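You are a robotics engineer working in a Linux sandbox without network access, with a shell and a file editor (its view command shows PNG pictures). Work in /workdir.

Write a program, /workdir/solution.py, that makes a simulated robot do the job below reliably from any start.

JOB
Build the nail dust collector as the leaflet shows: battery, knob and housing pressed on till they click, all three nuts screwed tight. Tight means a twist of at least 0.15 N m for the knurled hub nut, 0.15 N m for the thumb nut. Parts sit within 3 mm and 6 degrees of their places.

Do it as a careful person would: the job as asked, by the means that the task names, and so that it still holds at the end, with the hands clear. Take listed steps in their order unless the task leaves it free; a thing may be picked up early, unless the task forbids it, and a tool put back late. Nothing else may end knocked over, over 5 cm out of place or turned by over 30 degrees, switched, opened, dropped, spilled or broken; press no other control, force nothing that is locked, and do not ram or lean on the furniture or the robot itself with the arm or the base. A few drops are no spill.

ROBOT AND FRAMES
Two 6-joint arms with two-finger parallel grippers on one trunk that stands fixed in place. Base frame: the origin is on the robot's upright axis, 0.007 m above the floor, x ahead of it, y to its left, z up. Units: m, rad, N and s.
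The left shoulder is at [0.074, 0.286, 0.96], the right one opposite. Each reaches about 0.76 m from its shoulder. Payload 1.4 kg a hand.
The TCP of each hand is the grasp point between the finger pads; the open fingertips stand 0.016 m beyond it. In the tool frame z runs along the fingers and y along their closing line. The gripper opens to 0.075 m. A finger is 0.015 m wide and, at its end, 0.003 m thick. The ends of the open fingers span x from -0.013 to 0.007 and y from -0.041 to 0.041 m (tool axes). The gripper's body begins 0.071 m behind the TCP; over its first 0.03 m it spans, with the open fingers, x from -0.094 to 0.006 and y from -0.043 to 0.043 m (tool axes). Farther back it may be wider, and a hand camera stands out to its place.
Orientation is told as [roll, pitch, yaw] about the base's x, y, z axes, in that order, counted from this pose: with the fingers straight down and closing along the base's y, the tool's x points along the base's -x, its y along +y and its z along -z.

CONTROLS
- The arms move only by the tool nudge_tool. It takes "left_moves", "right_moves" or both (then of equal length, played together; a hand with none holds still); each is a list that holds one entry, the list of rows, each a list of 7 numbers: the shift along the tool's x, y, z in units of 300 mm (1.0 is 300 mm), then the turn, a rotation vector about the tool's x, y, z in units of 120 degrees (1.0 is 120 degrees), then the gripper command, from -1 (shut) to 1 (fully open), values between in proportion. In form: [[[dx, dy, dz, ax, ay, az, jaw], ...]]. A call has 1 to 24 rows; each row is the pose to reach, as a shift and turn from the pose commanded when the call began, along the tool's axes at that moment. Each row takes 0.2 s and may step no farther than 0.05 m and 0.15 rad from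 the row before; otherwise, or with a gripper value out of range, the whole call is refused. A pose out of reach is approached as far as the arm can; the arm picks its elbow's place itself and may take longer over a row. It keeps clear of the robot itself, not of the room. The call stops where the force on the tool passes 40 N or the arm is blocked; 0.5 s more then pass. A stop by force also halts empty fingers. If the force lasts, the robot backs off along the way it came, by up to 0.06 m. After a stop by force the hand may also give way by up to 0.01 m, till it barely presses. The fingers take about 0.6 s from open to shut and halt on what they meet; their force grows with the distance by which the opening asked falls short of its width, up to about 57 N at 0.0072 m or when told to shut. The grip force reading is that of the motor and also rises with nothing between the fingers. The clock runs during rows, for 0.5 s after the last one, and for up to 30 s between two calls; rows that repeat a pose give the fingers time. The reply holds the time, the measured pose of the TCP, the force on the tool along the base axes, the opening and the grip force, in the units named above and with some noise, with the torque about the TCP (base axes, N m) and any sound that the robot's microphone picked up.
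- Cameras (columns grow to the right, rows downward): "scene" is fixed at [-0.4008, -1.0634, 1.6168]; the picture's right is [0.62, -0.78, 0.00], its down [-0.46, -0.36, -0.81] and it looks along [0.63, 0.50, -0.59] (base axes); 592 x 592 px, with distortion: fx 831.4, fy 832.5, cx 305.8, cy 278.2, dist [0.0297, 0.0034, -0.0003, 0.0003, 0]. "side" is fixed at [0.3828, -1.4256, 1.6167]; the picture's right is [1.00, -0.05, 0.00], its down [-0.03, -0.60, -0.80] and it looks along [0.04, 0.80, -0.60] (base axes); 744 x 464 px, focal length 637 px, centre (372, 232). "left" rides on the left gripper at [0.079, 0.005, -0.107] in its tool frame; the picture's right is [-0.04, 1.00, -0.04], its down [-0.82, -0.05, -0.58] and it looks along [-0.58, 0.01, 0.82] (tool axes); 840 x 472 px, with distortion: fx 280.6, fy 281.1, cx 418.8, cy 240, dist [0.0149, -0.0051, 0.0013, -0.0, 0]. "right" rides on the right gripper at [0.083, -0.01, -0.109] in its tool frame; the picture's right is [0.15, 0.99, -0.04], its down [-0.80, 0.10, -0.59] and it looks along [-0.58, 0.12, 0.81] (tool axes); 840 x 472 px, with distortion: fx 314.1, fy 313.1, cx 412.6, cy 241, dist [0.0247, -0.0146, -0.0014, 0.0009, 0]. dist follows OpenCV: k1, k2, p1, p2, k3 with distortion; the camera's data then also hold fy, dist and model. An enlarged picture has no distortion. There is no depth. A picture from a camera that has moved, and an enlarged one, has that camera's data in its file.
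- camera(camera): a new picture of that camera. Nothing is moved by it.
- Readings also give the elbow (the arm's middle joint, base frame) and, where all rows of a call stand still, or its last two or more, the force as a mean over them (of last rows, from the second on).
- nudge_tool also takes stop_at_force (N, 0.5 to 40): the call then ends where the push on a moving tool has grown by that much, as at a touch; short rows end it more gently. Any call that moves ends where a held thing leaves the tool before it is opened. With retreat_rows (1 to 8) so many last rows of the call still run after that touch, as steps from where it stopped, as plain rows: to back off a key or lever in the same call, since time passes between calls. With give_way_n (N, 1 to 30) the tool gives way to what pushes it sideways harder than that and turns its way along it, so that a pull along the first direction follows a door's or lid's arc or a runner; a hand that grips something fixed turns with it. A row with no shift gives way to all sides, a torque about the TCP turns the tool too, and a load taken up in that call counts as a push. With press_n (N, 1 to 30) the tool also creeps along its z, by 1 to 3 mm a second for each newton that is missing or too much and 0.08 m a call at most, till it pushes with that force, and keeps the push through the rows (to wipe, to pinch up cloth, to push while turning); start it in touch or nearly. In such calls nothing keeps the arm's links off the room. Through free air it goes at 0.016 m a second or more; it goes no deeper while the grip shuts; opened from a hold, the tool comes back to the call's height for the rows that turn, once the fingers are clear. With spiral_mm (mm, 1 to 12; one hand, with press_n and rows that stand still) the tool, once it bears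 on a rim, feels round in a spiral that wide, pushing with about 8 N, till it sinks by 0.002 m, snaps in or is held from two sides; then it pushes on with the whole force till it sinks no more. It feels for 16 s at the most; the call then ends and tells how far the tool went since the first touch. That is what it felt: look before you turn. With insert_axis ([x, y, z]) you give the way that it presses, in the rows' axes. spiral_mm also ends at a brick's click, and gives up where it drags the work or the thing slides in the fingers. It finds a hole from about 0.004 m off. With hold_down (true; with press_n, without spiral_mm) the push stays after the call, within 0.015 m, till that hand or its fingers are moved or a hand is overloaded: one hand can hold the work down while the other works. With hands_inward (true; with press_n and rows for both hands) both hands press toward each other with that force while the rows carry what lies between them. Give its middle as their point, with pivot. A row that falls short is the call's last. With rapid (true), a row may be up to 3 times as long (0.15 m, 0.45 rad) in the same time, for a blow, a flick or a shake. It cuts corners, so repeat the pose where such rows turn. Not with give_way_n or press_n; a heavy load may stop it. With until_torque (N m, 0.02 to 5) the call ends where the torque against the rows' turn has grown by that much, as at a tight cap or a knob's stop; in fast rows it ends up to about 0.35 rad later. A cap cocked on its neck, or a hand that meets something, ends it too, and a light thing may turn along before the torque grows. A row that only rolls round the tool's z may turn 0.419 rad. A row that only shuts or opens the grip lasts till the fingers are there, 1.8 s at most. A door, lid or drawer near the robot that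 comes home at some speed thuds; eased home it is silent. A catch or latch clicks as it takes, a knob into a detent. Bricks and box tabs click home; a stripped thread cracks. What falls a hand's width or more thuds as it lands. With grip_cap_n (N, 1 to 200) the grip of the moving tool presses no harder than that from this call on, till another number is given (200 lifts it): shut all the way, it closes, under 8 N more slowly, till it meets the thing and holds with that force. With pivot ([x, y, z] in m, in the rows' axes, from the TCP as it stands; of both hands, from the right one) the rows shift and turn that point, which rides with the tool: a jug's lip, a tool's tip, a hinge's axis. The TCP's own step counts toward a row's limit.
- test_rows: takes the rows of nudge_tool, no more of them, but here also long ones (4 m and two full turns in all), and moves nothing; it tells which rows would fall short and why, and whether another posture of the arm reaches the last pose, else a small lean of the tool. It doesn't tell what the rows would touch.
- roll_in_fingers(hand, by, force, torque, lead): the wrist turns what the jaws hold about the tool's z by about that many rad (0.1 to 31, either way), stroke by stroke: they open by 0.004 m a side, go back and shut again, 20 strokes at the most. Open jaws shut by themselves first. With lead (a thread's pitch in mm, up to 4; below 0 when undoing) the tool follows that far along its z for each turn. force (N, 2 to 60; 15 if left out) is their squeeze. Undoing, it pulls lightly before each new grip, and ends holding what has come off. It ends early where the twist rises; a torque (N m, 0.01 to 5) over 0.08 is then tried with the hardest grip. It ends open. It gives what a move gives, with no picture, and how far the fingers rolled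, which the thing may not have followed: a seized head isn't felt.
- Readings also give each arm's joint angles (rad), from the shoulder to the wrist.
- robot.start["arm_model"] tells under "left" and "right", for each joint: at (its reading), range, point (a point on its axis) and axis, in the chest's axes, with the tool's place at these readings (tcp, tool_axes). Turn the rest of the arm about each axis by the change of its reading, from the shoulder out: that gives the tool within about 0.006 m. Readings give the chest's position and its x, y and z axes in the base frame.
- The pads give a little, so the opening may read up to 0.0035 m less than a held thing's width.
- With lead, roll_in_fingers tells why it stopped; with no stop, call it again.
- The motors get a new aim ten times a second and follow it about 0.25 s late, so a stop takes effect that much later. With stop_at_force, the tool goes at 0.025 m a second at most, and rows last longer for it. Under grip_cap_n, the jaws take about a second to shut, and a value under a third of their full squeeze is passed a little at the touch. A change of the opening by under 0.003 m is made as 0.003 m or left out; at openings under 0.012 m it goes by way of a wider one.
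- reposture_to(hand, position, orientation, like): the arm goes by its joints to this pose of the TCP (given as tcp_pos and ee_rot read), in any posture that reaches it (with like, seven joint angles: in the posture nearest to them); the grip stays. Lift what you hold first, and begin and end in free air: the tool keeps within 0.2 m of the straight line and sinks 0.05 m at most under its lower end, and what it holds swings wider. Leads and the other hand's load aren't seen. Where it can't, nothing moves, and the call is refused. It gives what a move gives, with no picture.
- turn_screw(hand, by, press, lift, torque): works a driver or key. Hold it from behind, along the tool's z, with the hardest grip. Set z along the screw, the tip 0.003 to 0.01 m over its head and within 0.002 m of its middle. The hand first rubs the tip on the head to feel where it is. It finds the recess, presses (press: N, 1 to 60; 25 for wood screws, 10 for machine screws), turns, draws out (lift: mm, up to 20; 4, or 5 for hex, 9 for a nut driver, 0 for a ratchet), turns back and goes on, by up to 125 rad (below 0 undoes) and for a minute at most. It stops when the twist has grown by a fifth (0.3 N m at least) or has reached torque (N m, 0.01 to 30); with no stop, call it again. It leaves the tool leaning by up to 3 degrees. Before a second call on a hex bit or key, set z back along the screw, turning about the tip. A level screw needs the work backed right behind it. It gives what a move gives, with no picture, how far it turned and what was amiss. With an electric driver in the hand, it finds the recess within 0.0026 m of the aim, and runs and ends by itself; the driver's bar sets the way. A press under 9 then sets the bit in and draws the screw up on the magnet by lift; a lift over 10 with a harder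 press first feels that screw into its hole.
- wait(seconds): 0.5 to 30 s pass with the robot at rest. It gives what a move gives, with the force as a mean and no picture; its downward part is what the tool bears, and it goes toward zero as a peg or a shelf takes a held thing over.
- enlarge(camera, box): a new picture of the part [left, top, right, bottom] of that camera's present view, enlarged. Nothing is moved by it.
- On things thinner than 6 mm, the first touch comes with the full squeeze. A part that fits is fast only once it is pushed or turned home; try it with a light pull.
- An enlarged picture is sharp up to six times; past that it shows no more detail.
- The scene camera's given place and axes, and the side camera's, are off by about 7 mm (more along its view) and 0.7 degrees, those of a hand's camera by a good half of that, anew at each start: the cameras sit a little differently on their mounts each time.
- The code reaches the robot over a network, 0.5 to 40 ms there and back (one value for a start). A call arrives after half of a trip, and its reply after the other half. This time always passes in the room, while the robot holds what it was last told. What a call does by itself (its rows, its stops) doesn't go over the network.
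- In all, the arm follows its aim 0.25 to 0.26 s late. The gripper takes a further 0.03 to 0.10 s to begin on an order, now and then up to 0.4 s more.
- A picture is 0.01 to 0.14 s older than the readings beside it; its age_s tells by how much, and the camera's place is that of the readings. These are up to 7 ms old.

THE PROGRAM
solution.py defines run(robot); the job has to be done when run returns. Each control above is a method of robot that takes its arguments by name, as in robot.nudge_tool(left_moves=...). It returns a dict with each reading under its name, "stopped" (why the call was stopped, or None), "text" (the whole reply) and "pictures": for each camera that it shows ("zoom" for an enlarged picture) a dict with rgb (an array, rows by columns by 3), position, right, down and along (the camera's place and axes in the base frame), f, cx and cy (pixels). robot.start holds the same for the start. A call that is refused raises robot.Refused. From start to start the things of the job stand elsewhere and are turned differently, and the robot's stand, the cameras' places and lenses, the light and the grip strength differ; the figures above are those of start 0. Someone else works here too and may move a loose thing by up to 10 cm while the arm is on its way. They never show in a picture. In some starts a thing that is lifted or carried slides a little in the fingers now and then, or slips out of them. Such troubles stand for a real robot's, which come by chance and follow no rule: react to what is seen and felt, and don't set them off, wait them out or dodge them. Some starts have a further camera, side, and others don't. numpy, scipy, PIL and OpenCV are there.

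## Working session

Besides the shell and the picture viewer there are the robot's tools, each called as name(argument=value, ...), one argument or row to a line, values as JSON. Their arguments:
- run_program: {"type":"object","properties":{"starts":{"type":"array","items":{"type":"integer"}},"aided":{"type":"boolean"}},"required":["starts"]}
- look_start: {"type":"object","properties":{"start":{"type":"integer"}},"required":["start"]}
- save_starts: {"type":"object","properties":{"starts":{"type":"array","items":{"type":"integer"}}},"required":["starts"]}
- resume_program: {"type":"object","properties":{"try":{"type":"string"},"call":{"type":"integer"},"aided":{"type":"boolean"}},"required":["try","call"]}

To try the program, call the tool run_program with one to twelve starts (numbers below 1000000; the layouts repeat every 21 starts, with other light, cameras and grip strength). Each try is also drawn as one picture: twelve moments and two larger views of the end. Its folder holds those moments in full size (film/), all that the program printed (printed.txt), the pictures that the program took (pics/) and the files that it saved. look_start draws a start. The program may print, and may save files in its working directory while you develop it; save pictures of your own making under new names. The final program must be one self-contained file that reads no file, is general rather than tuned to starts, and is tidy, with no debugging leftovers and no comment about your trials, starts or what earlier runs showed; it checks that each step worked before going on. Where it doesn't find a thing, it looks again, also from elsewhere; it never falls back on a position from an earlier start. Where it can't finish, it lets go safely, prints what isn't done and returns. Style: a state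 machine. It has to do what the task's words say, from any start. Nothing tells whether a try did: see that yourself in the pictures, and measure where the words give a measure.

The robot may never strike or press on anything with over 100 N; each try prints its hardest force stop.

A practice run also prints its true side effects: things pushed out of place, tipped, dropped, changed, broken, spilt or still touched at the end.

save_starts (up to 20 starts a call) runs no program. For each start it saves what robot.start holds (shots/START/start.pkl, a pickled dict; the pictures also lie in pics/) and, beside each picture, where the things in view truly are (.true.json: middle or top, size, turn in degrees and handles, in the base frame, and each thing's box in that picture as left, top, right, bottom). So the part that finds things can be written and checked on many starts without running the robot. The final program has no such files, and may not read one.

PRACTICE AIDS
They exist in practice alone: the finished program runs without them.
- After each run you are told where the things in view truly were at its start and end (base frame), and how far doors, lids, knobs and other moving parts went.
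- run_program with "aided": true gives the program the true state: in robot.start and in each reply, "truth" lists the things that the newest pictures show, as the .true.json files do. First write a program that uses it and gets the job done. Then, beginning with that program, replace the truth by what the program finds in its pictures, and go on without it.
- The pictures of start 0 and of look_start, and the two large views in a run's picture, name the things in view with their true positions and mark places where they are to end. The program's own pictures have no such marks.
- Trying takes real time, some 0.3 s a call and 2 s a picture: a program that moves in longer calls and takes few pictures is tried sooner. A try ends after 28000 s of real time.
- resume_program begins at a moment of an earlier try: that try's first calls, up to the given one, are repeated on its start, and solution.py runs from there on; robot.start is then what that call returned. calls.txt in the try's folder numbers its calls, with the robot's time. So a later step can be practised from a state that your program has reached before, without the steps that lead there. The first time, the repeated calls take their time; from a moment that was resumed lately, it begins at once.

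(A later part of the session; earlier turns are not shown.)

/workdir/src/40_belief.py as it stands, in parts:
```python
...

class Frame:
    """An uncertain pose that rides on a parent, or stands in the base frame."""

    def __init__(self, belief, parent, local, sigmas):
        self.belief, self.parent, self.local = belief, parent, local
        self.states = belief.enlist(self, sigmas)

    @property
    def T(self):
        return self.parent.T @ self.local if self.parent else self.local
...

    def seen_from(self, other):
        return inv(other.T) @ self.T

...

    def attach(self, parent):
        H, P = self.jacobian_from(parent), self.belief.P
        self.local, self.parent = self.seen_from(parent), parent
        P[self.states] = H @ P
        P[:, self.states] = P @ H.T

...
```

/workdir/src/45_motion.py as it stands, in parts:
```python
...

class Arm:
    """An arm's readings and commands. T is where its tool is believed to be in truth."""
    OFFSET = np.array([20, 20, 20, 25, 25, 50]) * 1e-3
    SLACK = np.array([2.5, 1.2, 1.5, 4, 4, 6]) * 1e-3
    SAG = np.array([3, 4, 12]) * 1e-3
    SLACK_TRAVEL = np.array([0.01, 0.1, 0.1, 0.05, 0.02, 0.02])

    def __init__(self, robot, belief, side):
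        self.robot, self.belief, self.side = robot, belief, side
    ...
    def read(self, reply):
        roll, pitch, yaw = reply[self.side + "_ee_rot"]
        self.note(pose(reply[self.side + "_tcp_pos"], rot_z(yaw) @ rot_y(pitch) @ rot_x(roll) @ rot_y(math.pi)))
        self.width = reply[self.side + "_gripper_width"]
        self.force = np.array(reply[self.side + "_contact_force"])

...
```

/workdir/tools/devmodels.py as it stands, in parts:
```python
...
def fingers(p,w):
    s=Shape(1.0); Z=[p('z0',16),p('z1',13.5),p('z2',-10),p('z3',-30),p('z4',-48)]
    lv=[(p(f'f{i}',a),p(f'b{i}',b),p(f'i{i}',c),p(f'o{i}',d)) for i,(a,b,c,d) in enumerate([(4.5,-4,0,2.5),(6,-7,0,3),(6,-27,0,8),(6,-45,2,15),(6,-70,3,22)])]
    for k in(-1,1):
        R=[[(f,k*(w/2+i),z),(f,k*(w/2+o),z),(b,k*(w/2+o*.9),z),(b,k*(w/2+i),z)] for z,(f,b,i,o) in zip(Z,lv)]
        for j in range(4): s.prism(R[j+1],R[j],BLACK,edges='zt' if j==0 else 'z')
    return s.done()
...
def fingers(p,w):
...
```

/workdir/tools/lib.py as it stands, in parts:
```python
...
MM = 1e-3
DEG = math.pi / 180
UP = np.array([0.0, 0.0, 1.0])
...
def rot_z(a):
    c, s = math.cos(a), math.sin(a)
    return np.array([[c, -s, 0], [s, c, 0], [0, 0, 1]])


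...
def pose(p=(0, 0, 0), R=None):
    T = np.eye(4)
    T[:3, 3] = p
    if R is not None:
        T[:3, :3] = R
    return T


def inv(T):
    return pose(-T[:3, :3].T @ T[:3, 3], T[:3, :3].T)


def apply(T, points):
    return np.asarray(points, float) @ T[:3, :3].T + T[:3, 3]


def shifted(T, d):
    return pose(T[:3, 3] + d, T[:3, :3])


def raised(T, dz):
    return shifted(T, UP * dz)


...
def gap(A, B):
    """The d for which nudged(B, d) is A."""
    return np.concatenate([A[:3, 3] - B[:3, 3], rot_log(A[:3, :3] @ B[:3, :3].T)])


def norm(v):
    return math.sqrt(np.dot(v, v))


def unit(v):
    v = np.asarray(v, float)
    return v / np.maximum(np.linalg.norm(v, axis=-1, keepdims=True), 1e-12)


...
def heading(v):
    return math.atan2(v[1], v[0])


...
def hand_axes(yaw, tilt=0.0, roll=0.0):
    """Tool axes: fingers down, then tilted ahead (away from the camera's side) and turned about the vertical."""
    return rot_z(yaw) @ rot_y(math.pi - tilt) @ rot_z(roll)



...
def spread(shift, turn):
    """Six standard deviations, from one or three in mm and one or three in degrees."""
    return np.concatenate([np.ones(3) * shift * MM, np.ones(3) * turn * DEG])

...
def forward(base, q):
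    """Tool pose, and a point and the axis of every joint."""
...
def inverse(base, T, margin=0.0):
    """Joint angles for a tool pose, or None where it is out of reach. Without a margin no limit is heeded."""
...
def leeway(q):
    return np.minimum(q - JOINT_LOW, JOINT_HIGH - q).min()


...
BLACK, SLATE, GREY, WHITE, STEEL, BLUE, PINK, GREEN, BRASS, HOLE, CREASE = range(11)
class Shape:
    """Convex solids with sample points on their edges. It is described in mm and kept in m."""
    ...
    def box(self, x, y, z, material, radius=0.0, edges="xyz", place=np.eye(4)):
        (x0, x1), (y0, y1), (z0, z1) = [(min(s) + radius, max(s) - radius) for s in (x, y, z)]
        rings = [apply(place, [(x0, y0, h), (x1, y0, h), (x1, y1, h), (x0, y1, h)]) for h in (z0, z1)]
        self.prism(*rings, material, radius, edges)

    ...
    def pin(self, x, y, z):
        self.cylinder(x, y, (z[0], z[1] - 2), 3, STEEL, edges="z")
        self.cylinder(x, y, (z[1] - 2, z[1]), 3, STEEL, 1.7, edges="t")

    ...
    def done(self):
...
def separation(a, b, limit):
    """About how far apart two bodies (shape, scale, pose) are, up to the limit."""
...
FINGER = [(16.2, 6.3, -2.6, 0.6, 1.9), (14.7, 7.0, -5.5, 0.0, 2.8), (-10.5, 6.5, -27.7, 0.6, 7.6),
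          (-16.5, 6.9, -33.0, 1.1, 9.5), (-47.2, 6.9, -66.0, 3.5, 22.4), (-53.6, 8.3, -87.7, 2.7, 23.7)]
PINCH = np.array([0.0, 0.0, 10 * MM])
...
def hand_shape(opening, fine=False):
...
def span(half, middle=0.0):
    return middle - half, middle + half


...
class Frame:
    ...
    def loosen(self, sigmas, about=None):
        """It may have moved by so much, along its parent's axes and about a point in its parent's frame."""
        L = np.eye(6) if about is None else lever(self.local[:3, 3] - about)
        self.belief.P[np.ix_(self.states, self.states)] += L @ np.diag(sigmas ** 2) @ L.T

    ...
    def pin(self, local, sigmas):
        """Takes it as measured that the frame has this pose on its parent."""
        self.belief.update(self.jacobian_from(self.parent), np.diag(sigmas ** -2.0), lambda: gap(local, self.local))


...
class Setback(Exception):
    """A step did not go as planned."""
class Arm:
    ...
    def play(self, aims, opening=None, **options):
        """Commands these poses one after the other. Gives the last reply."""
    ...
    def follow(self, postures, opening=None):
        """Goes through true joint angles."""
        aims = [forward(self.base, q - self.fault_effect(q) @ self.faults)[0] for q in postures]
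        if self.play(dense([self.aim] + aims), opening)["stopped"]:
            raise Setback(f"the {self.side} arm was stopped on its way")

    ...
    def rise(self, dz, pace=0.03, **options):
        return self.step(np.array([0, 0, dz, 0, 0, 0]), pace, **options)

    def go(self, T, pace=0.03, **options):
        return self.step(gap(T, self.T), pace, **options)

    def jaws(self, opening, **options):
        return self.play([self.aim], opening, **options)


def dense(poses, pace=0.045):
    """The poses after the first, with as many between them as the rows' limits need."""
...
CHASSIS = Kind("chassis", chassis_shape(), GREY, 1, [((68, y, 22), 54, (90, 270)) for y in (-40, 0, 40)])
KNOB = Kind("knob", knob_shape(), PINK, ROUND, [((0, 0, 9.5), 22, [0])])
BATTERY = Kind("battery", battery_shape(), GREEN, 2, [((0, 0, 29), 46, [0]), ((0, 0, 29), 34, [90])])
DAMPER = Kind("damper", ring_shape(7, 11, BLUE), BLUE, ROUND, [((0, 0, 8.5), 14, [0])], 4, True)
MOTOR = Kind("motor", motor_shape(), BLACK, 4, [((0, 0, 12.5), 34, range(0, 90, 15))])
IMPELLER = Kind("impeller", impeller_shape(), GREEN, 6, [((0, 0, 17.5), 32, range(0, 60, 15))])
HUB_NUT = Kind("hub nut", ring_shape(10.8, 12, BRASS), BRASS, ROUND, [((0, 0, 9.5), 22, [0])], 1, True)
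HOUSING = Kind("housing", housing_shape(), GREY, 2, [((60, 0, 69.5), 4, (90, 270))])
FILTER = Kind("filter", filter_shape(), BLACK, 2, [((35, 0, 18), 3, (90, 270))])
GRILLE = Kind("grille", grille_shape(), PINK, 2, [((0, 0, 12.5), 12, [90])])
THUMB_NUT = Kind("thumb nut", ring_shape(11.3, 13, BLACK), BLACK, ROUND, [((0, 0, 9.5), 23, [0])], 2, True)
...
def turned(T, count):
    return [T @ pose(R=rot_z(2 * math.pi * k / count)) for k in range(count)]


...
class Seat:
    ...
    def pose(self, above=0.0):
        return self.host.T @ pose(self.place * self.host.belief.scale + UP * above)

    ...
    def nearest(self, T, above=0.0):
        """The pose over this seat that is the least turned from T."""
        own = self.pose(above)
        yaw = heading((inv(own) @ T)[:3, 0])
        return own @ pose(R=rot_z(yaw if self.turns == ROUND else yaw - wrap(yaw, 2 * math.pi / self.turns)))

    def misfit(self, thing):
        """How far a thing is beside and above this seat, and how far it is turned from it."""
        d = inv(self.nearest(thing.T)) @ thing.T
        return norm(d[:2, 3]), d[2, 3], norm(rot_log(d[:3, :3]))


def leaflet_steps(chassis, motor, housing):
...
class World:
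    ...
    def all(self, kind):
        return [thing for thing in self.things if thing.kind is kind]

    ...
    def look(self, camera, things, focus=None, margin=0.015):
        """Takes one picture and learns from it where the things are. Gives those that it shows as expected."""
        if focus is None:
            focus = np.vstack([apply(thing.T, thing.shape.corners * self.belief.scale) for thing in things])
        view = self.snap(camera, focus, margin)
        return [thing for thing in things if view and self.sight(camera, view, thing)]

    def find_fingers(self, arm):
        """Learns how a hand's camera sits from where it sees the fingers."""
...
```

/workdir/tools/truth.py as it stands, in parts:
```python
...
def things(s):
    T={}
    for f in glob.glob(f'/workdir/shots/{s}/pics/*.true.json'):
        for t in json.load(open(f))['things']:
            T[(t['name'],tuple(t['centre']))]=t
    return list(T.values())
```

```bash
cd /workdir && python3 - <<'E'
s=open('src/40_belief.py').read()
a=s.index("    def seen_from(self, other):"); b=s.index("    def attach(self, parent):")
blk=s[a:b]; s=s[:a]+s[b:]
s=s.replace('''class Frame:
''','''class Posed:
    """Something with a pose T, and a jacobian that tells how the filter's state nudges it."""

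'''+blk+'''
class Frame(Posed):
''')
open('src/40_belief.py','w').write(s)
s=open('src/45_motion.py').read().replace("class Arm:","class Arm(Posed):")
open('src/45_motion.py','w').write(s)
E
./b;export OMP_NUM_THREADS=1; python3 /tmp/r.py 008_start16 008_start19
```

```text
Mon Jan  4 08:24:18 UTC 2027
3 fingers left 0.88 3 [-7.1 -2.3 -1.8 -1.2 -1.1 -3.6]
5 fingers left 0.91 0 [-7.1 -2.3 -1.5 -0.9 -2.3 -3.6]
7 fingers left 0.93 1 [-6.9 -2.3 -1.6 -0.9 -3.4 -3.8]
15 fingers right 0.91 0 [-0.1  1.  -2.4  0.5 -0.9  1.1]
17 fingers right 0.93 0 [-0.1  0.9 -2.2  0.5 -1.6  0.6]
19 fingers right 0.91 1 [ 0.1  1.  -2.4  0.6 -2.   1.1]
25 1 0.72 0.45  1.5 [-1.4  1.1 -0.3 20.5 -3.7 62. ] sc 0.988 [ 0.1 -0.   0.  -0.1  0.  -0.7] 0.18
29 1 0.70 0.34  0.8 [-0.1  0.7 -2.   1.5  1.3 -0.1] sc 0.984 [-0.5  0.  -0.2 -1.8  0.3 -0. ] 0.10
33 1 0.78 0.33  1.4 [ 1.1 -0.3 -1.  -3.7 -1.7 -3.7] sc 0.982 [-1.5  0.2  0.2  0.8  2.2  1.3] 0.08
37 1 0.74 0.35  1.5 [-0.  -0.2  0.6 -4.3 -1.2  0.1] sc 0.982 [ 0.2 -0.1 -0.2  1.5 -0.3 -0.7] 0.08
41 1 0.77 0.42  0.6 [-1.  -0.6 -0.4 -2.3  3.5  0.1] sc 0.982 [ 0.2  0.1  0.2  1.  -1.8  0.3] 0.09
45 1 0.65 0.39  7.5 [-0.3  1.1  0.8  1.4  5.8  0.8] sc 0.982 [-0.9 -0.8 -1.1 -1.6 -2.1 -1.3] 0.09
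49 1 0.67 0.48  0.9 [ 0.7  0.7  0.5  2.6 -2.1 -2. ] sc 0.983 [-1.5 -0.1 -0.2 -0.7  1.  -0.3] 0.10
53 1 0.81 0.58  2.5 [-1.6  0.7 -0.5 -2.   3.3  2.1] sc 0.982 [ 1.6 -0.1 -0.3 -0.4 -2.2 -1. ] 0.10
57 1 0.75 0.50  4.4 [ 0.1 -0.4 -0.2 -3.  -0.9 -0.1] sc 0.982 [-0.2  0.5  0.2  0.4  0.5  0.4] 0.09
61 1 0.60 0.38  3.8 [ 1.5 -0.4  0.9 -3.3 -2.2 -1.3] sc 0.986 [-2.3  0.4  0.2  0.4  2.1 -1.1] 0.09
65 0 0.49 0.34  1.2 [-0.9 -0.4 -0.2 -1.4  0.   0.9] sc 0.986 [-0.  0.  0.  0.  0. -0.] 0.08
69 1 0.65 0.39  4.0 [ 2.2  0.5  1.2 -0.5 -3.8 -5. ] sc 0.989 [-2.6 -0.5 -0.4  1.4  3.3  0.7] 0.09
73 1 0.67 0.35  5.2 [ 1.6 -0.5  0.5  0.5 -2.1 -4.2] sc 0.990 [-2.4 -0.8 -0.4  1.9  2.6  1.6] 0.09
77 1 0.71 0.30  1.5 [ 1.2  0.4  0.6  1.9 -1.4 -1. ] sc 0.992 [-1.5 -0.3 -0.2 -0.3  2.6 -0.7] 0.08
81 1 0.55 0.48  2.3 [-0.1 -0.5  0.3  0.1 -1.2  0.6] sc 0.991 [ 0.8 -0.5 -0.2  1.  -0.2 -0.6] 0.09
85 1 0.64 0.29  1.7 [ 0.6 -0.2  0.2  1.2  0.7  3.1] sc 0.992 [-0.6 -0.1  0.1 -0.3  0.1 -2.3] 0.10
90 1 0.82 0.26  1.8 [-0.4  0.6 -0.6  2.4 -0.  -3.7] sc 0.991 [ 0.   0.4  0.1 -2.8  0.8  2.5] 0.10
92 1 0.81 0.28  0.7 [-0.4 -0.2 -0.4 -2.1 -0.2 -1.5] sc 0.991 [ 0.3  0.6  0.4 -2.6  1.   3.4] 0.03
94 1 0.78 0.31  0.8 [-0.5 -0.1 -0.2 -0.8  0.2 -1.2] sc 0.991 [ 0.6  0.7  0.5 -3.   0.7  3.7] 0.09
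96 1 0.81 0.28  0.9 [ 0.1 -0.  -0.4 -0.9 -0.7 -1.1] sc 0.990 [-0.2  0.8  0.7 -2.8  1.4  3.5] 0.03
98 1 0.81 0.27  0.7 [-0.5 -0.1 -0.4 -1.2 -0.1 -0.1] sc 0.990 [ 0.2  0.9  0.7 -2.9  1.2  3.5] 0.03
100 1 0.82 0.27  0.8 [ 0.  -0.2 -0.1 -0.2 -0.9 -2.1] sc 0.990 [-0.4  1.   0.8 -3.2  1.9  2.7] 0.03
102 1 0.81 0.27  0.8 [ 0.3  0.  -0.1 -0.2 -0.3 -1.7] sc 0.990 [-1.1  1.2  0.9 -3.1  2.3  2.7] 0.03
104 1 0.82 0.27  0.2 [-0.1  0.1  0.   0.4 -1.  -0.3] sc 0.990 [-0.8  1.1  0.8 -3.4  2.   3. ] 0.03
106 1 0.79 0.28  0.3 [-0.2 -0.  -0.1  0.2 -0.4  0. ] sc 0.990 [-1.1  1.1  0.8 -3.7  2.1  2.4] 0.10
108 1 0.77 0.29  1.9 [-1.4 -0.2 -0.2 -1.3  3.2  2.1] sc 0.990 [ 1.3  1.   0.7 -3.6  0.   2.3] 0.09
110 1 0.78 0.30  1.2 [-1.1 -0.1  0.  -0.1  1.1  0.8] sc 0.990 [ 2.5  1.   0.7 -3.4 -0.4  3.2] 0.09
112 1 0.81 0.29  0.3 [-0.7  0.  -0.1 -1.5  0.1 -0.1] sc 0.990 [ 2.1  0.9  0.6 -3.  -0.4  2.7] 0.03
114 1 0.79 0.30  0.3 [-0.5 -0.1 -0.1 -0.9  0.2 -0.4] sc 0.990 [ 2.4  0.9  0.5 -3.2 -0.3  3.1] 0.09
116 1 0.79 0.30  1.8 [-0.2 -0.5 -0.2 -0.6  0.1 -0.2] sc 0.990 [ 2.5  1.1  0.8 -2.3 -0.1  3.2] 0.09
118 1 0.80 0.32  0.3 [ 0.1  0.1 -0.3  0.9 -0.3 -0.8] sc 0.990 [ 1.6  1.1  0.7 -2.6  0.3  3.1] 0.10
120 1 0.82 0.31  0.5 [-0.6 -0.1  0.1 -0.2  0.2  0.4] sc 0.990 [ 2.2  1.1  0.6 -2.9  0.1  3.3] 0.03
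122 1 0.78 0.32  0.3 [ 0.   0.1  0.3  0.1  0.1 -0.5] sc 0.990 [ 1.6  1.   0.5 -2.8  0.5  3. ] 0.10
124 1 0.81 0.30  1.1 [-0.4  0.1  0.   0.8  0.5  0.3] sc 0.990 [ 1.9  0.9  0.2 -3.2  0.2  3.1] 0.03
126 1 0.80 0.30  0.2 [-0.1 -0.3  0.1 -0.   0.3 -2.3] sc 0.990 [ 1.6  0.9  0.3 -2.5  0.2  3. ] 0.03
128 1 0.83 0.29  0.7 [ 0.7 -0.2 -0.1  0.3 -2.1 -3.4] sc 0.990 [-0.2  0.8  0.2 -2.5  1.4  2.6] 0.03
130 1 0.83 0.29  0.3 [-0.2 -0.2 -0.   0.3  1.3 -1.7] sc 0.990 [-0.3  0.8  0.2 -2.7  1.3  3.1] 0.03
132 1 0.81 0.29  1.1 [-1.3 -0.4 -0.  -0.4  1.3  0.6] sc 0.990 [ 1.3  0.9  0.4 -2.3 -0.   3. ] 0.03
134 1 0.82 0.29  0.4 [ 0.3  0.2  0.1  0.5 -0.7 -1.6] sc 0.990 [ 0.1  0.9  0.4 -2.2  0.7  2.3] 0.03
136 1 0.80 0.30  0.4 [-0.4  0.1 -0.1  0.8  2.3 -0.8] sc 0.990 [ 0.6  0.9  0.4 -2.6 -0.1  2.7] 0.03
[  2.4 -12.7  -4.   -9.7  -1.4 -57.6   0.6   0.9   0.4  -2.6  -0.1   2.7   0.6   3.8  -0.1] [-0.   0.9 -2.2  0.1 -2.3  1.3] ch err [-0.5  0.1 -1.7] 0.985
3 fingers left 0.90 2 [-0.  -3.7 -2.8  0.1  6.   0. ]
5 fingers left 0.91 0 [-0.2 -3.6 -2.8  0.   7.4  0.7]
7 fingers left 0.87 1 [-0.2 -3.7 -2.7 -0.5  7.8 -0.2]
15 fingers right 0.89 8 [10.5 -3.1 -7.9 -2.1 -3.3  3.8]
17 fingers right 0.91 0 [10.5 -3.1 -7.9 -2.2 -3.7  3.9]
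19 fingers right 0.90 1 [10.4 -3.1 -7.8 -2.4 -3.6  4.1]
25 1 0.78 0.66  0.5 [-2.4  0.8  0.1  1.  13.5 29.6] sc 0.939 [ 0.   0.   0.   0.  -0.3 -0.4] 0.17
29 1 0.83 0.75  1.2 [ 0.8  1.6 -1.7 -4.2 -1.9 -0.8] sc 0.936 [-0.8  0.  -0.1 -1.6  1.6  0.2] 0.12
33 1 0.83 0.61  1.4 [ 1.  -0.3 -0.  -4.4  0.9 -0.8] sc 0.934 [-1.3  0.   0.1  1.2  1.6 -1.4] 0.09
37 1 0.84 0.67  0.3 [ 0.1 -0.1  0.1 -2.6  0.8 -2.1] sc 0.935 [-0.6  0.1  0.1 -0.1 -0.5  0.9] 0.09
41 1 0.65 0.80  1.6 [-1.1 -0.3  0.9 -2.2  6.8 -1.6] sc 0.935 [ 0.4 -0.2 -0.1  0.4 -3.6  1.9] 0.09
45 1 0.80 0.80  0.2 [-1.1  0.1  0.2 -0.5  0.3  2.1] sc 0.936 [-0.1  0.  -0.  -0.5  0.9  0.5] 0.09
49 1 0.84 0.73  2.1 [ 0.4  1.5  0.7  3.7 -0.4 -0.4] sc 0.937 [-1.4 -0.1 -0.4 -2.3  3.5 -0.3] 0.10
53 1 0.68 0.67  0.6 [ 0.5 -0.1 -0.1 -0.9 -0.2 -0.5] sc 0.936 [-1.1  0.   0.2  0.4  0.8 -1.2] 0.10
57 1 0.84 0.81  4.4 [-2.3  0.3  0.4  0.8  6.   4.5] sc 0.935 [ 2.2 -0.7 -0.6  0.8 -3.5 -0.5] 0.11
61 1 0.80 0.84  0.7 [-1.  -0.1 -0.  -2.2  2.   2.5] sc 0.934 [ 1.1 -0.3 -0.   1.7 -1.3  0. ] 0.09
65 1 0.66 0.76  2.8 [ 1.8 -0.6 -0.  -1.3 -5.8  3.7] sc 0.936 [-0.4  0.4  0.7  1.7  1.3 -3.6] 0.11
69 1 0.72 0.80  2.1 [ 2.1  0.5  0.8  1.4 -4.5 -3.3] sc 0.938 [-2.2 -0.3 -0.1  0.3  2.7  0.3] 0.10
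73 1 0.63 0.75  1.1 [ 0.2 -0.6 -0.1 -3.7 -2.8  2.3] sc 0.938 [-0.6  0.2  0.5  3.  -0.3  0.8] 0.09
77 1 0.74 0.79  2.0 [ 1.3  0.3  0.1  0.5 -3.9 -1.7] sc 0.939 [-1.6  0.2  0.6  0.7  2.1 -0.3] 0.10
81 1 0.69 0.77  1.4 [-0.2 -0.5  0.3 -2.5 -0.9  4.7] sc 0.938 [ 0.8  0.   0.4  2.1 -2.  -1.4] 0.10
85 1 0.77 0.69  1.6 [ 1.6 -0.2  0.6 -1.4 -2.1 -1.8] sc 0.939 [-2.1 -0.1  0.   0.1  0.3  0.1] 0.10
90 1 0.83 0.48  0.7 [-0.2  0.9  0.8  3.4  0.8  0.4] sc 0.939 [-0.4 -0.3 -0.5 -1.8 -0.1  0.3] 0.10
92 1 0.82 0.49  0.2 [-0.4  0.2  0.3 -1.2  0.4  1.1] sc 0.939 [-0.5 -0.3 -0.6 -1.2 -0.3  0.2] 0.04
94 1 0.83 0.48  0.5 [-0.9  0.1  0.2 -0.7  1.9  2.1] sc 0.939 [ 0.6 -0.3 -0.5 -1.  -1.2  0.4] 0.04
96 1 0.81 0.49  0.5 [-0.   0.  -0.1 -1.3  0.6 -0.2] sc 0.939 [ 0.4 -0.1 -0.2 -0.8 -0.8  0.1] 0.03
98 1 0.82 0.49  0.3 [ 0.4  0.4 -0.2 -0.9  0.2  0.2] sc 0.939 [-0.4  0.1 -0.  -0.5 -0.3  0. ] 0.04
100 1 0.81 0.50  0.9 [ 0.2  0.5  0.1 -0.3 -0.1 -1.2] sc 0.939 [-1.7  0.2  0.1 -0.7  0.6 -0.4] 0.04
102 1 0.81 0.50  0.3 [-0.2  0.4  0.2 -0.1 -0.6  0.2] sc 0.939 [-1.8  0.3  0.1 -0.9  0.6 -0.2] 0.04
104 1 0.83 0.49  1.8 [0.  0.9 0.4 1.4 1.7 0.6] sc 0.939 [-1.7  0.1 -0.3 -2.1  0.5 -0.1] 0.03
106 1 0.82 0.48  0.5 [ 0.   0.   0.1 -1.4  1.4  0.4] sc 0.939 [-1.7  0.1 -0.3 -1.3  0.6  0.3] 0.03
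108 1 0.83 0.48  1.0 [-1.1  0.1  0.3 -0.9  3.2  2.6] sc 0.939 [ 0.2  0.  -0.4 -1.5 -0.9  0.7] 0.03
110 1 0.81 0.49  1.5 [-0.9  0.   0.  -1.4  1.2  3.6] sc 0.939 [ 2.   0.1 -0.1 -0.3 -1.9  0.8] 0.04
112 1 0.83 0.49  0.6 [-0.6  0.3  0.   0.3 -0.1  2.3] sc 0.939 [ 1.8  0.1 -0.2 -1.4 -1.8  0.2] 0.04
114 1 0.82 0.49  0.3 [-0.2  0.2  0.2 -0.8 -0.8  1.4] sc 0.939 [ 1.2  0.2 -0.  -1.  -1.4 -0.2] 0.04
116 1 0.82 0.49  0.3 [-0.7  0.3  0.1  0.  -0.4  1.9] sc 0.939 [ 1.5  0.3  0.  -0.9 -1.6 -0.2] 0.04
118 1 0.82 0.49  0.1 [-0.3  0.3  0.2  0.3 -0.8 -0.5] sc 0.939 [ 1.2  0.2 -0.  -1.1 -1.4 -0.3] 0.04
120 1 0.83 0.49  0.1 [ 0.   0.4  0.3  0.3 -0.1  0. ] sc 0.939 [ 0.7  0.2 -0.1 -1.  -1.1 -0.5] 0.03
122 1 0.82 0.49  0.7 [-0.2  0.4  0.5  0.4  1.3  1.3] sc 0.939 [ 0.6  0.1 -0.4 -1.7 -1.3 -0.3] 0.03
124 1 0.82 0.49  0.6 [-0.2  0.6  0.1 -0.5  1.   1.4] sc 0.939 [ 0.4 -0.1 -0.5 -0.7 -1.  -0.5] 0.03
126 1 0.82 0.49  0.1 [-0.1  0.4  0.3  0.7  0.6  1.5] sc 0.939 [ 0.2 -0.1 -0.5 -0.9 -0.9 -0.6] 0.03
128 1 0.79 0.51  0.5 [ 0.   0.2  0.  -1.6  0.2 -0. ] sc 0.939 [ 0.1  0.1 -0.1  0.  -0.7 -0.7] 0.10
130 1 0.80 0.50  0.7 [0.2 0.8 0.1 1.6 0.8 0.3] sc 0.939 [-0.8 -0.  -0.3 -0.9 -0.1 -1. ] 0.10
132 1 0.81 0.50  0.1 [-0.3  0.2  0.1 -0.1  0.1  0.3] sc 0.939 [-0.6 -0.  -0.3 -1.  -0.5 -0.6] 0.04
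134 1 0.82 0.50  0.1 [-0.3  0.3 -0.1 -0.7  2.1  1. ] sc 0.939 [-0.6 -0.  -0.3 -0.7 -0.8 -0.4] 0.03
136 1 0.82 0.49  0.1 [-0.2  0.3  0.1  0.   1.9  1.1] sc 0.939 [-0.6 -0.1 -0.3 -0.8 -0.9 -0.5] 0.03
[ -3.8 -10.6   7.9  -1.5 -14.  -33.1  -0.6  -0.1  -0.3  -0.8  -0.9  -0.5   0.6   0.8   7. ] [10.2 -3.1 -7.7 -3.  -2.2  4.6] ch err [-2.7  0.5 -0.2] 0.94
```

```bash
cd /workdir && cat > src/60_plan.py <<'E'


# ---------------------------------------------------------------- choosing grips and paths

PICK_GAP, RELEASE_GAP = 16 * MM, 9 * MM
TILTS = np.array([0, 7, -7, 14, -14, 21, -21, 28, -28, 35, -35, 41, -41, 46, 50]) * DEG


class Hold:
    """The hand's pose in a thing's frame, and the thing's width between the fingers."""

    def __init__(self, thing, grip, tilt, aside=0.0):
        point, width, yaw = grip
        R = hand_axes(yaw, tilt)
        tips = np.array([(x, 0, z) for z, *ends, _, _ in FINGER[:2] for x in ends]) * MM - PINCH
        lift = -np.min(tips @ R[2]) - tips[0, 2]
        self.G = pose(point * thing.belief.scale + rot_z(yaw) @ (aside, 0, lift) - R @ PINCH, R)
        self.width, self.tilt = width * thing.belief.scale, tilt


class Planner:
    def __init__(self, world):
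        self.world = world

    def clearance(self, moving, bodies, limit):
        for body in moving:
            shape, scale, T = body
            limit = min(limit, apply(T, shape.corners * scale)[:, 2].min() - self.world.table.T[2, 3])
            for other in bodies:
                limit = separation(body, other, limit)
        return limit

    @staticmethod
    def strain(arm, T, rise=0.0):
        """How awkward a tool pose is for the arm; infinite if it cannot get there and rise from there."""
        outward = unit((T[:3, 3] - arm.base) * (1, 1, 0)) * 4 * MM
        qs = [inverse(arm.base, shifted(T, outward + UP * dz), -0.1) for dz in (0.0, rise)]
        if any(q is None or leeway(q - arm.faults[:6]) < 0.02 for q in qs):
            return math.inf
        tilt = math.acos(min(1.0, -T[2, 2]))
        return ((tilt / (25 * DEG)) ** 2 + (T[2, 1] / 0.25) ** 2 + 0.15 * qs[0][5] ** 2
                + (max(0.0, 1.0 - qs[1][2]) / 0.5) ** 2 + (max(0.0, 0.2 - min(map(leeway, qs))) / 0.15) ** 2)

    def crowding(self, T, opening, bodies):
        room = self.clearance([(hand_shape(round(opening / MM)), 1.0, raised(T, 5 * MM))], bodies, 6 * MM)
        return math.inf if room < 2 * MM else ((6 * MM - room) / (3 * MM)) ** 2

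    def best(self, arm, thing, hold, poses, spare, rise, bound):
        """Of the thing's poses the one that is handled best with this hold, and its cost."""
        bodies, found = self.world.bodies([thing]), None
        for cost, X in sorted(((self.strain(arm, X @ hold.G, rise), X) for X in poses), key=lambda item: item[0]):
            if cost >= bound:
                break
            cost += self.crowding(X @ hold.G, hold.width + spare, bodies + [thing.body(X)])
            if cost < bound:
                bound, found = cost, X
        return (math.inf, None) if found is None else (bound, found)

    def direct(self, arm, thing, seat):
        """The best way from where a thing is into its seat: cost, hold, the thing's pose there and here."""
        plan = (math.inf, None, None, None)
        for tilt, grip in itertools.product(TILTS, thing.kind.grips):
            hold = Hold(thing, grip, tilt)
            take, source = self.best(arm, thing, hold, turned(thing.T, thing.kind.turns), PICK_GAP, 0.04, plan[0])
            if source is not None:
                put, goal = self.best(arm, thing, hold, turned(seat.pose(), seat.turns), RELEASE_GAP,
                                      seat.mouth + 0.02, plan[0] - take)
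                if goal is not None:
                    plan = (take + put, hold, source, goal)
        return plan

    @staticmethod
    def lifted(arm, q, height):
        T = forward(arm.base, q)[0]
        if height <= T[2, 3]:
            return q
        straight = inverse(arm.base, raised(T, height - T[2, 3]), 0.02)
        if straight is not None:
            return straight
        for _ in range(3):
            p = forward(arm.base, q)[0][:3, 3]
            q = q - np.eye(6)[1] * (height - p[2]) / norm((p - arm.base)[:2])
        return q

    def path(self, arm, T, opening):
        """Postures that lead to a tool pose over whatever is in the way, no higher than needed."""
        ends, bodies = [arm.true_q, inverse(arm.base, T, None)], self.world.bodies([arm.load])

        def room(H):
            load = [arm.load.body(H @ arm.load.local)] if arm.load else []
            return self.clearance([(hand_shape(round(opening / MM)), 1.0, H)] + load, bodies, 0.02)

        tight = [(H, room(H)) for H in (arm.T, T)]
        for height in min(arm.T[2, 3], T[2, 3]) + np.arange(0, 0.32, 0.015):
            stops = [ends[0], *(self.lifted(arm, q, height) for q in ends), ends[1]]
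            postures = [q for a, b in zip(stops, stops[1:]) if a is not b for q in joint_line(arm, a, b)]
            if all(room(H) >= min(0.018, *(c - 2 * MM + 0.3 * norm(gap(H, E)[:3]) for E, c in tight))
                   for H in dense([arm.T] + [forward(arm.base, q)[0] for q in postures], 0.02)):
                return postures
        raise Setback(f"the {arm.side} arm has no clear path")


def joint_line(arm, a, b):
    poses = [forward(arm.base, q)[0] for q in np.linspace(a, b, 7)]
    steps = [gap(A, B) for A, B in zip(poses, poses[1:])]
    count = int(6 * max(max(norm(d[:3]) / 0.042, norm(d[3:]) / 0.135) for d in steps)) + 1
    return list(np.linspace(a, b, count + 1)[1:])
E
cat > exp/dev.py <<'E'

import pickle, sys, traceback, time as _time
np.set_printoptions(precision=1, suppress=True, linewidth=220)
class Recorder:
    def __init__(s, robot):
        s._r = robot; s.start = robot.start; s.Refused = robot.Refused; s.truth = robot.start.get('truth')
        s._f = open('log.pkl', 'wb'); s._save('start', {}, robot.start); s.n = 0; s.real = 0; s.pics = 0; s.t = 0; s.last = robot.start
        global REC, OUT; REC = s; OUT = open('my.txt', 'w')
    def _save(s, name, kw, r):
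        d = dict(r); d['pictures'] = {k: {a: b for a, b in v.items() if a != 'rgb'} for k, v in r['pictures'].items()}
        pickle.dump((name, kw, d), s._f); s._f.flush()
    def __getattr__(s, name):
        def f(**kw):
            t = _time.time(); s.n += 1
            r = getattr(s._r, name)(**kw); s.real += _time.time() - t; s._save(name, kw, r); s.pics += len(r['pictures'])
            if r.get('truth'): s.truth = r['truth']
            if 'time' in r:
                s.t = r['time']; s.last = r
                opts = {k: v for k, v in kw.items() if 'moves' not in k}
                extra = {k: v for k, v in r.items() if k not in s.start and k != 'truth' and 'mean force' not in k}
                if opts or r['stopped'] or extra: say('   CALL', name, opts, '|', r['stopped'], extra)
            return r
        return f
def say(*a):
    print(f'[{REC.n} p{REC.pics} {REC.t:.0f}s]', *a, file=OUT, flush=True)
TRUE = {'collector chassis': CHASSIS, 'fan housing': HOUSING, 'pleated filter': FILTER, 'top grille': GRILLE, 'fan motor': MOTOR, 'impeller': IMPELLER, 'battery pack': BATTERY, 'speed knob': KNOB, 'fan damper': DAMPER, 'knurled hub nut': HUB_NUT, 'thumb nut': THUMB_NUT}
def truth_of(thing):
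    c = [t for t in (REC.truth or []) if TRUE.get(t['name']) is thing.kind]
    return min(c, key=lambda t: norm(np.array(t['centre']) - thing.middle)) if c else None
_sight = World.sight
def sight(self, camera, view, thing):
    ref = camera.parent or camera; before = thing.seen_from(ref); ok = _sight(self, camera, view, thing); f = thing.fit; t = truth_of(thing)
    say('    sight', camera.name, thing.name, 'ok' if ok else 'NO', '%.2f sh %.2f su %.0f' % (f.score, f.share, f.surprise), gap(thing.seen_from(ref), before) * 1e3,
        ('err', (thing.middle - t['centre']) * 1e3, t['tilt']) if t else '')
    pickle.dump((REC.pics, thing.name, self.belief.scale, f.T, f.score, ok), FITS); FITS.flush()
    return ok
World.sight = sight
FITS = open('fits.pkl', 'wb')
E
cat > exp/p1.py <<'E'

def seed(w):
    used = set()
    ch = [t for t in REC.truth if 'chassis' in t['name']][0]
    w.table.local[2, 3] = ch['foot_top_z'][0]; w.belief.P[w.table.states[2], w.table.states[2]] = .003 ** 2
    w.belief.scale = ch['size'][0] / .2; w.belief.P[0, 0] = .01 ** 2
    for t in REC.truth:
        k = TRUE.get(t['name'])
        if not k:
            if 'board' in t['name']:
                s = Shape(20); s.box(span(t['size'][0] * 500), span(t['size'][1] * 500), (0, t['size'][2] * 1e3), SLATE)
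                w.fixtures.append((s.done(), pose([*t['centre'][:2], 0], rot_z(t['yaw'] * DEG))))
            continue
        th = [x for x in w.all(k) if not x.known][0]; R = rot_z(t['yaw'] * DEG)
        th.put(w.table, pose(np.array(t['centre']) - R @ k.shape.middle * w.belief.scale, R), spread((4, 4, 0), (0, 0, 1)) if k is CHASSIS else spread(4, 2)); th.known = True
def focus(w, arm, thing):
    return np.vstack([apply(thing.T, thing.shape.corners * w.belief.scale)])
def pick(w, pl, arm, thing, hold, source):
    V = inv(thing.T) @ source
    goal = lambda dz: raised(thing.T @ V @ hold.G, dz)
    op = hold.width + PICK_GAP
    top = apply(thing.T, thing.shape.corners * w.belief.scale)[:, 2].max() - goal(0)[2, 3] + .016
    arm.follow(pl.path(arm, goal(top + .03), op), op)
    for dz in (top + .005, .003, 0):
        if not w.look(arm.camera, [thing], margin=.02): raise Setback('lost')
        if thing.shape.extent < .03: thing.pin(pose(thing.local[:3, 3], rot_z(heading(thing.local[:3, 0]))), spread(1e3, (.3, .3, 1e3)))
        arm.go(goal(dz)); say('approach', gap(arm.T, goal(dz)) * 1e3, arm.force)
    w.look(arm.camera, [thing], margin=.02); say('at', gap(arm.T, goal(0)) * 1e3)
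    arm.jaws(0); say('width', arm.width, hold.width, REC.last[arm.side + '_grip_force'])
    thing.local = thing.local @ V; thing.attach(arm); arm.load = thing
    thing.loosen(spread((.5, 4, .3), (4, 1, 4)), PINCH); w.look(arm.camera, [thing], margin=.02)
    arm.rise(.03); thing.loosen(spread(.3, 1), PINCH); w.look(arm.camera, [thing], margin=.02); say('in hand', gap(thing.local, inv(hold.G)) * 1e3, arm.width)
def servo(w, arm, thing, seat, above, refs, n, tol, off=(0, 0, 0)):
    for k in range(n):
        thing.loosen(spread(.05, .1), PINCH)
        w.look(arm.camera, refs + [thing], focus(w, arm, thing), .04)
        X = shifted(seat.nearest(thing.T, above), np.array(off)); e = gap(X, thing.T); say('servo', e * 1e3, arm.force)
        if norm(e[:2]) < tol and abs(e[2]) < .002 and norm(e[3:]) * thing.shape.extent < 2 * tol: return
        arm.go(X @ inv(thing.local))
def rel(w, arm, thing, seat, refs, tag):
    thing.loosen(spread(1, 2), PINCH if arm.load else None); refs[0].loosen(spread((1, 1, 0), (0, 0, 1)))
    w.look(arm.camera, refs + [thing], focus(w, arm, thing), .04)
    a, b = truth_of(thing), truth_of(refs[0]); m = seat.misfit(thing)
    say(tag, 'misfit', np.array(m) * 1e3, 'true rel', rot_z(-b['yaw'] * DEG) @ (np.array(a['centre']) - b['centre']) / w.belief.scale * 1e3, (a['foot_top_z'][0] - b['foot_top_z'][0]) * 1e3 / w.belief.scale, a['yaw'], a['tilt'], 'ch', b['centre'], b['yaw'], 'F', arm.force, 'lag', gap(arm.aim, arm.reading) * 1e3)
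def text(r): say('TEXT', ' / '.join(l for l in r['text'].split('\n') if not l.startswith(('left_', 'chest', 'truth')))[:900])
def run(robot):
    robot = Recorder(robot); w = World(robot); pl = Planner(w); seed(w); arm = w.right
    ch, mo, ho = [w.all(k)[0] for k in (CHASSIS, MOTOR, HOUSING)]; seats = leaflet_steps(ch, mo, ho)
    w.left.follow(pl.path(w.left, pose([.3, .4, 1], hand_axes(0, .3)), .075))
    d = unit((ch.middle - arm.base) * [1, 1, 0])
    for k, (r, z, y) in enumerate([(.1, .16, -.7), (.06, .11, .7), (.1, .13, 0)]):
        arm.follow(pl.path(arm, pose(ch.middle - d * r + UP * z, hand_axes(heading(d) + y, .3)), .075)); w.find_fingers(arm); w.look(arm.camera, [ch])
    todo = [(seats[0], KNOB), (seats[2], DAMPER), (seats[3], DAMPER), (seats[6], MOTOR), (seats[7], IMPELLER), (seats[8], HUB_NUT), (seats[9], HOUSING), (seats[10], FILTER), (seats[11], GRILLE), (seats[12], THUMB_NUT), (seats[13], THUMB_NUT)]
    for seat, kind in todo:
        try:
            if seat.host is not ch and not seat.host.seat: continue
            t0 = _time.time(); plans = [(pl.direct(arm, th, seat), th) for th in w.all(kind) if th.known and not th.seat]
            (cost, hold, source, goal), thing = min(plans, key=lambda p: p[0][0])
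            say('=====', kind.name, cost, hold and hold.tilt / DEG, _time.time() - t0)
            if hold is None: continue
            pick(w, pl, arm, thing, hold, source)
            refs = [ch] + ([seat.host] if seat.host is not ch else [])
            arm.follow(pl.path(arm, raised(goal, seat.mouth + .015) @ inv(thing.local), arm.width))
            servo(w, arm, thing, seat, seat.mouth + .003, refs, 7, .0005)
            for a in (seat.mouth - .005, .001):
                arm.rise(a - seat.misfit(thing)[1], .004); rel(w, arm, thing, seat, refs, 'down')
            if seat.fixing == 'press':
                for f in (8, 16, 28):
                    text(arm.play([arm.aim] * 8, press_n=f, insert_axis=(-arm.T[2, :3]).tolist())); arm.aim = arm.reading; rel(w, arm, thing, seat, refs, 'pressed')
            if seat.fixing == 'screw':
                for k in range(3):
                    r = robot.roll_in_fingers(hand='right', by=6.3, force=20, torque=.2, lead=1.); arm.read(r); text(r); arm.aim = arm.reading; rel(w, arm, thing, seat, refs, 'rolled')
            arm.jaws(hold.width + RELEASE_GAP); thing.attach(seat.host); arm.load = None; thing.seat = seat
            arm.rise(seat.mouth + .01); thing.loosen(spread((1, 1, 4), 2)); rel(w, arm, thing, seat, refs, 'left')
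        except Exception:
            say(traceback.format_exc())
            if arm.load: arm.jaws(.05); arm.load.attach(w.table); arm.load = None
            arm.rise(.04)
E
./b exp/dev.py exp/p1.py; cat > /tmp/l.py <<'E'
import sys; sys.path.insert(0,'/workdir/tools')
from lib import *; from truth import things
for s in range(21):
    T=things(s); print(s,' '.join(f"{t['name'].split()[-1][:4]}:{norm(np.array(t['centre'][:2])-[.06,-.3]):.2f}" for t in sorted(T,key=lambda t:t['name']) if 'board' not in t['name']))
E
python3 /tmp/l.py
```

```text
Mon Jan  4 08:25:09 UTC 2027
0 pack:0.32 chas:0.51 damp:0.74 damp:0.58 damp:0.67 damp:0.45 hous:0.68 moto:0.41 impe:0.60 nut:0.37 filt:0.54 knob:0.51 nut:0.44 nut:0.31 gril:0.58
1 pack:0.36 chas:0.55 damp:0.47 damp:0.59 damp:0.78 damp:0.67 hous:0.70 moto:0.40 impe:0.54 nut:0.53 filt:0.61 knob:0.41 nut:0.63 nut:0.45 gril:0.65
2 pack:0.27 chas:0.45 damp:0.38 damp:0.30 damp:0.53 damp:0.39 hous:0.69 moto:0.49 impe:0.58 nut:0.26 filt:0.43 knob:0.26 nut:0.33 nut:0.44 gril:0.52
3 pack:0.17 chas:0.47 damp:0.71 damp:0.72 damp:0.80 damp:0.70 hous:0.73 moto:0.55 impe:0.58 nut:0.33 filt:0.35 knob:0.28 nut:0.33 nut:0.32 gril:0.45
4 pack:0.39 chas:0.43 damp:0.38 damp:0.44 damp:0.61 damp:0.37 hous:0.63 moto:0.28 impe:0.54 nut:0.30 filt:0.47 knob:0.29 nut:0.50 nut:0.59 gril:0.55
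5 pack:0.32 chas:0.50 damp:0.58 damp:0.83 damp:0.65 damp:0.44 hous:0.73 moto:0.50 impe:0.67 nut:0.61 filt:0.50 knob:0.29 nut:0.32 nut:0.44 gril:0.52
6 pack:0.32 chas:0.50 damp:0.56 damp:0.41 damp:0.47 damp:0.65 hous:0.79 moto:0.58 impe:0.68 nut:0.45 filt:0.53 knob:0.39 nut:0.40 nut:0.38 gril:0.51
7 pack:0.42 chas:0.52 damp:0.38 damp:0.58 damp:0.63 damp:0.33 hous:0.69 moto:0.52 impe:0.62 nut:0.41 filt:0.55 knob:0.34 nut:0.38 nut:0.47 gril:0.57
8 pack:0.25 chas:0.40 damp:0.47 damp:0.61 damp:0.44 damp:0.50 hous:0.62 moto:0.63 impe:0.49 nut:0.32 filt:0.47 knob:0.29 nut:0.28 nut:0.38 gril:0.54
9 pack:0.38 chas:0.53 damp:0.80 damp:0.82 damp:0.57 damp:0.65 hous:0.78 moto:0.61 impe:0.70 nut:0.31 filt:0.49 knob:0.49 nut:0.40 nut:0.32 gril:0.50
10 pack:0.37 chas:0.54 damp:0.52 damp:0.57 damp:0.63 damp:0.53 hous:0.71 moto:0.41 impe:0.60 nut:0.49 filt:0.51 knob:0.67 nut:0.53 nut:0.46 gril:0.65
11 pack:0.37 chas:0.56 damp:0.63 damp:0.59 damp:0.48 damp:0.69 hous:0.74 moto:0.54 impe:0.64 nut:0.44 filt:0.59 knob:0.49 nut:0.62 nut:0.42 gril:0.68
12 pack:0.31 chas:0.45 damp:0.71 damp:0.36 damp:0.64 damp:0.58 hous:0.59 moto:0.46 impe:0.29 nut:0.30 filt:0.48 knob:0.50 nut:0.23 nut:0.47 gril:0.58
13 pack:0.34 chas:0.45 damp:0.47 damp:0.41 damp:0.31 damp:0.30 hous:0.66 moto:0.51 impe:0.60 nut:0.29 filt:0.43 knob:0.30 nut:0.32 nut:0.38 gril:0.55
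14 pack:0.36 chas:0.53 damp:0.69 damp:0.57 damp:0.55 damp:0.55 hous:0.75 moto:0.45 impe:0.66 nut:0.44 filt:0.57 knob:0.38 nut:0.36 nut:0.45 gril:0.60
15 pack:0.42 chas:0.54 damp:0.66 damp:0.61 damp:0.66 damp:0.35 hous:0.77 moto:0.53 impe:0.66 nut:0.34 filt:0.48 knob:0.28 nut:0.32 nut:0.29 gril:0.52
16 pack:0.37 chas:0.44 damp:0.58 damp:0.57 damp:0.70 damp:0.57 hous:0.66 moto:0.29 impe:0.34 nut:0.43 filt:0.46 knob:0.58 nut:0.30 nut:0.43 gril:0.55
17 pack:0.38 chas:0.49 damp:0.76 damp:0.39 damp:0.76 damp:0.68 hous:0.73 moto:0.59 impe:0.65 nut:0.39 filt:0.51 knob:0.33 nut:0.45 nut:0.62 gril:0.61
18 pack:0.36 chas:0.59 damp:0.64 damp:0.52 damp:0.66 damp:0.46 hous:0.74 moto:0.61 impe:0.71 nut:0.45 filt:0.58 knob:0.41 nut:0.41 nut:0.45 gril:0.60
19 pack:0.36 chas:0.46 damp:0.46 damp:0.51 damp:0.61 damp:0.71 hous:0.62 moto:0.32 impe:0.58 nut:0.42 filt:0.52 knob:0.30 nut:0.60 nut:0.58 gril:0.62
20 pack:0.28 chas:0.48 damp:0.63 damp:0.61 damp:0.76 damp:0.42 hous:0.77 moto:0.54 impe:0.67 nut:0.36 filt:0.40 knob:0.34 nut:0.28 nut:0.37 gril:0.50
```

```bash
cd /workdir && sed -i 's/(seats\[2\], DAMPER), (seats\[3\], DAMPER)/(seats[2], DAMPER), (seats[5], DAMPER), (seats[3], DAMPER), (seats[4], DAMPER)/' exp/p1.py && ./b exp/dev.py exp/p1.py
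```

```text
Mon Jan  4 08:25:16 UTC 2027
```

run_program(
  starts=[4,12],
  aided=true,
)

```text
start 4: the program crashed; ended at 84 s after 121 calls; force stops 0; side effects: none; picture: runs/009_start4/film.png
truly, at the start (base frame, m): collector chassis middle [0.467, -0.175, 0.754], turned -81.0 degrees; fan damper middle [0.348, -0.048, 0.748], turned -39.0 degrees; fan damper middle [0.272, 0.083, 0.748], turned -9.0 degrees; fan damper middle [0.321, 0.248, 0.739], turned 123.0 degrees; fan damper middle [0.28, -0.001, 0.748], turned 99.0 degrees; fan motor middle [0.305, -0.166, 0.756], turned -120.0 degrees; impeller middle [0.502, 0.01, 0.751], turned 10.0 degrees; pleated filter middle [0.524, -0.373, 0.754], turned 6.0 degrees; top grille middle [0.567, -0.52, 0.751], turned -70.0 degrees; battery pack middle [0.439, -0.394, 0.758], turned -72.0 degrees; speed knob middle [0.295, -0.464, 0.741], turned -3.0 degrees; knurled hub nut middle [0.363, -0.294, 0.74], turned 122.0 degrees; fan housing middle [0.508, 0.148, 0.784], turned 25.0 degrees; thumb nut middle [0.397, -0.666, 0.74], turned 132.0 degrees; thumb nut middle [0.528, -0.652, 0.74], turned 153.0 degrees; fan board middle [0.408, 0.078, 0.738], turned -82.0 degrees
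truly, at the end (base frame, m): collector chassis middle [0.467, -0.175, 0.754], turned -81.0 degrees; fan damper middle [0.49, -0.098, 0.751], turned 30.0 degrees; fan damper middle [0.514, -0.187, 0.751], turned -171.0 degrees; fan damper middle [0.321, 0.248, 0.739], turned 123.0 degrees; fan damper middle [0.412, -0.119, 0.751], turned 66.0 degrees; fan motor middle [0.305, -0.166, 0.756], turned -120.0 degrees; impeller middle [0.502, 0.01, 0.751], turned 10.0 degrees; pleated filter middle [0.524, -0.373, 0.754], turned 6.0 degrees; top grille middle [0.567, -0.52, 0.751], turned -70.0 degrees; battery pack middle [0.439, -0.394, 0.758], turned -72.0 degrees; speed knob middle [0.444, -0.243, 0.773], turned 38.0 degrees; knurled hub nut middle [0.363, -0.294, 0.74], turned 122.0 degrees; fan housing middle [0.508, 0.148, 0.784], turned 25.0 degrees; thumb nut middle [0.397, -0.666, 0.74], turned 132.0 degrees; thumb nut middle [0.528, -0.652, 0.74], turned 153.0 degrees; fan board middle [0.408, 0.078, 0.738], turned -82.0 degrees
Traceback (most recent call last):
  File "solution.py", line 1308, in run
    arm.rise(.04)
    ~~~~~~~~^^^^^
  File "solution.py", line 871, in rise
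    return self.step(np.array([0, 0, dz, 0, 0, 0]), pace, **options)
           ~~~~~~~~~^^^^^^^^^^^^^^^^^^^^^^^^^^^^^^^^^^^^^^^^^^^^^^^^
  File "solution.py", line 868, in step
    return self.play(dense([self.aim, nudged(self.aim, d)], pace), opening, **options)
           ~~~~~~~~~^^^^^^^^^^^^^^^^^^^^^^^^^^^^^^^^^^^^^^^^^^^^^^^^^^^^^^^^^^^^^^^^^^
  File "solution.py", line 853, in play
    raise Setback(f"a move was refused: {refusal}") from None
<run_path>.Setback: a move was refused: -60.688404757675016 is not a number from -5 to 5

start 12: the program ran to its end; ended at 354 s after 304 calls; force stops 4, the hardest at 57 N; side effects: none; picture: runs/009_start12/film.png
truly, at the start (base frame, m): collector chassis middle [0.506, -0.332, 0.764], turned -105.0 degrees; fan damper middle [0.578, 0.182, 0.748], turned 89.0 degrees; fan damper middle [0.38, -0.126, 0.756], turned 159.0 degrees; fan damper middle [0.505, 0.16, 0.748], turned 68.0 degrees; fan damper middle [0.635, -0.277, 0.748], turned 76.0 degrees; fan motor middle [0.48, -0.114, 0.774], turned -68.0 degrees; impeller middle [0.347, -0.322, 0.751], turned 152.0 degrees; pleated filter middle [0.485, -0.526, 0.763], turned -118.0 degrees; top grille middle [0.476, -0.698, 0.759], turned -53.0 degrees; battery pack middle [0.338, -0.439, 0.767], turned 86.0 degrees; speed knob middle [0.281, -0.753, 0.75], turned 86.0 degrees; knurled hub nut middle [0.302, -0.471, 0.756], turned -58.0 degrees; fan housing middle [0.561, 0.004, 0.795], turned -126.0 degrees; thumb nut middle [0.266, -0.406, 0.749], turned 59.0 degrees; thumb nut middle [0.225, -0.736, 0.749], turned -97.0 degrees; filter board middle [0.397, -0.586, 0.746], turned -108.0 degrees
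truly, at the end (base frame, m): collector chassis middle [0.507, -0.332, 0.764], turned -105.0 degrees; fan damper middle [0.578, 0.182, 0.748], turned 89.0 degrees; fan damper middle [0.502, -0.244, 0.76], turned -123.0 degrees; fan motor middle [0.478, -0.118, 0.774], turned -69.0 degrees; impeller middle [0.347, -0.322, 0.751], turned 152.0 degrees; pleated filter middle [0.538, -0.314, 0.841], turned -105.0 degrees; top grille middle [0.476, -0.698, 0.759], turned -53.0 degrees; battery pack middle [0.338, -0.439, 0.767], turned 87.0 degrees; speed knob middle [0.455, -0.388, 0.784], turned 29.0 degrees; knurled hub nut middle [0.302, -0.471, 0.756], turned -58.0 degrees; fan housing middle [0.532, -0.312, 0.806], turned -105.0 degrees; thumb nut middle [0.493, -0.297, 0.845], turned -20.0 degrees; thumb nut middle [0.604, -0.332, 0.841], turned 78.0 degrees; dust collector leaflet middle [0.755, -0.379, 0.875], turned -99.0 degrees; fan board middle [0.522, -0.047, 0.746], turned -103.0 degrees; filter board middle [0.397, -0.586, 0.746], turned -108.0 degrees
```

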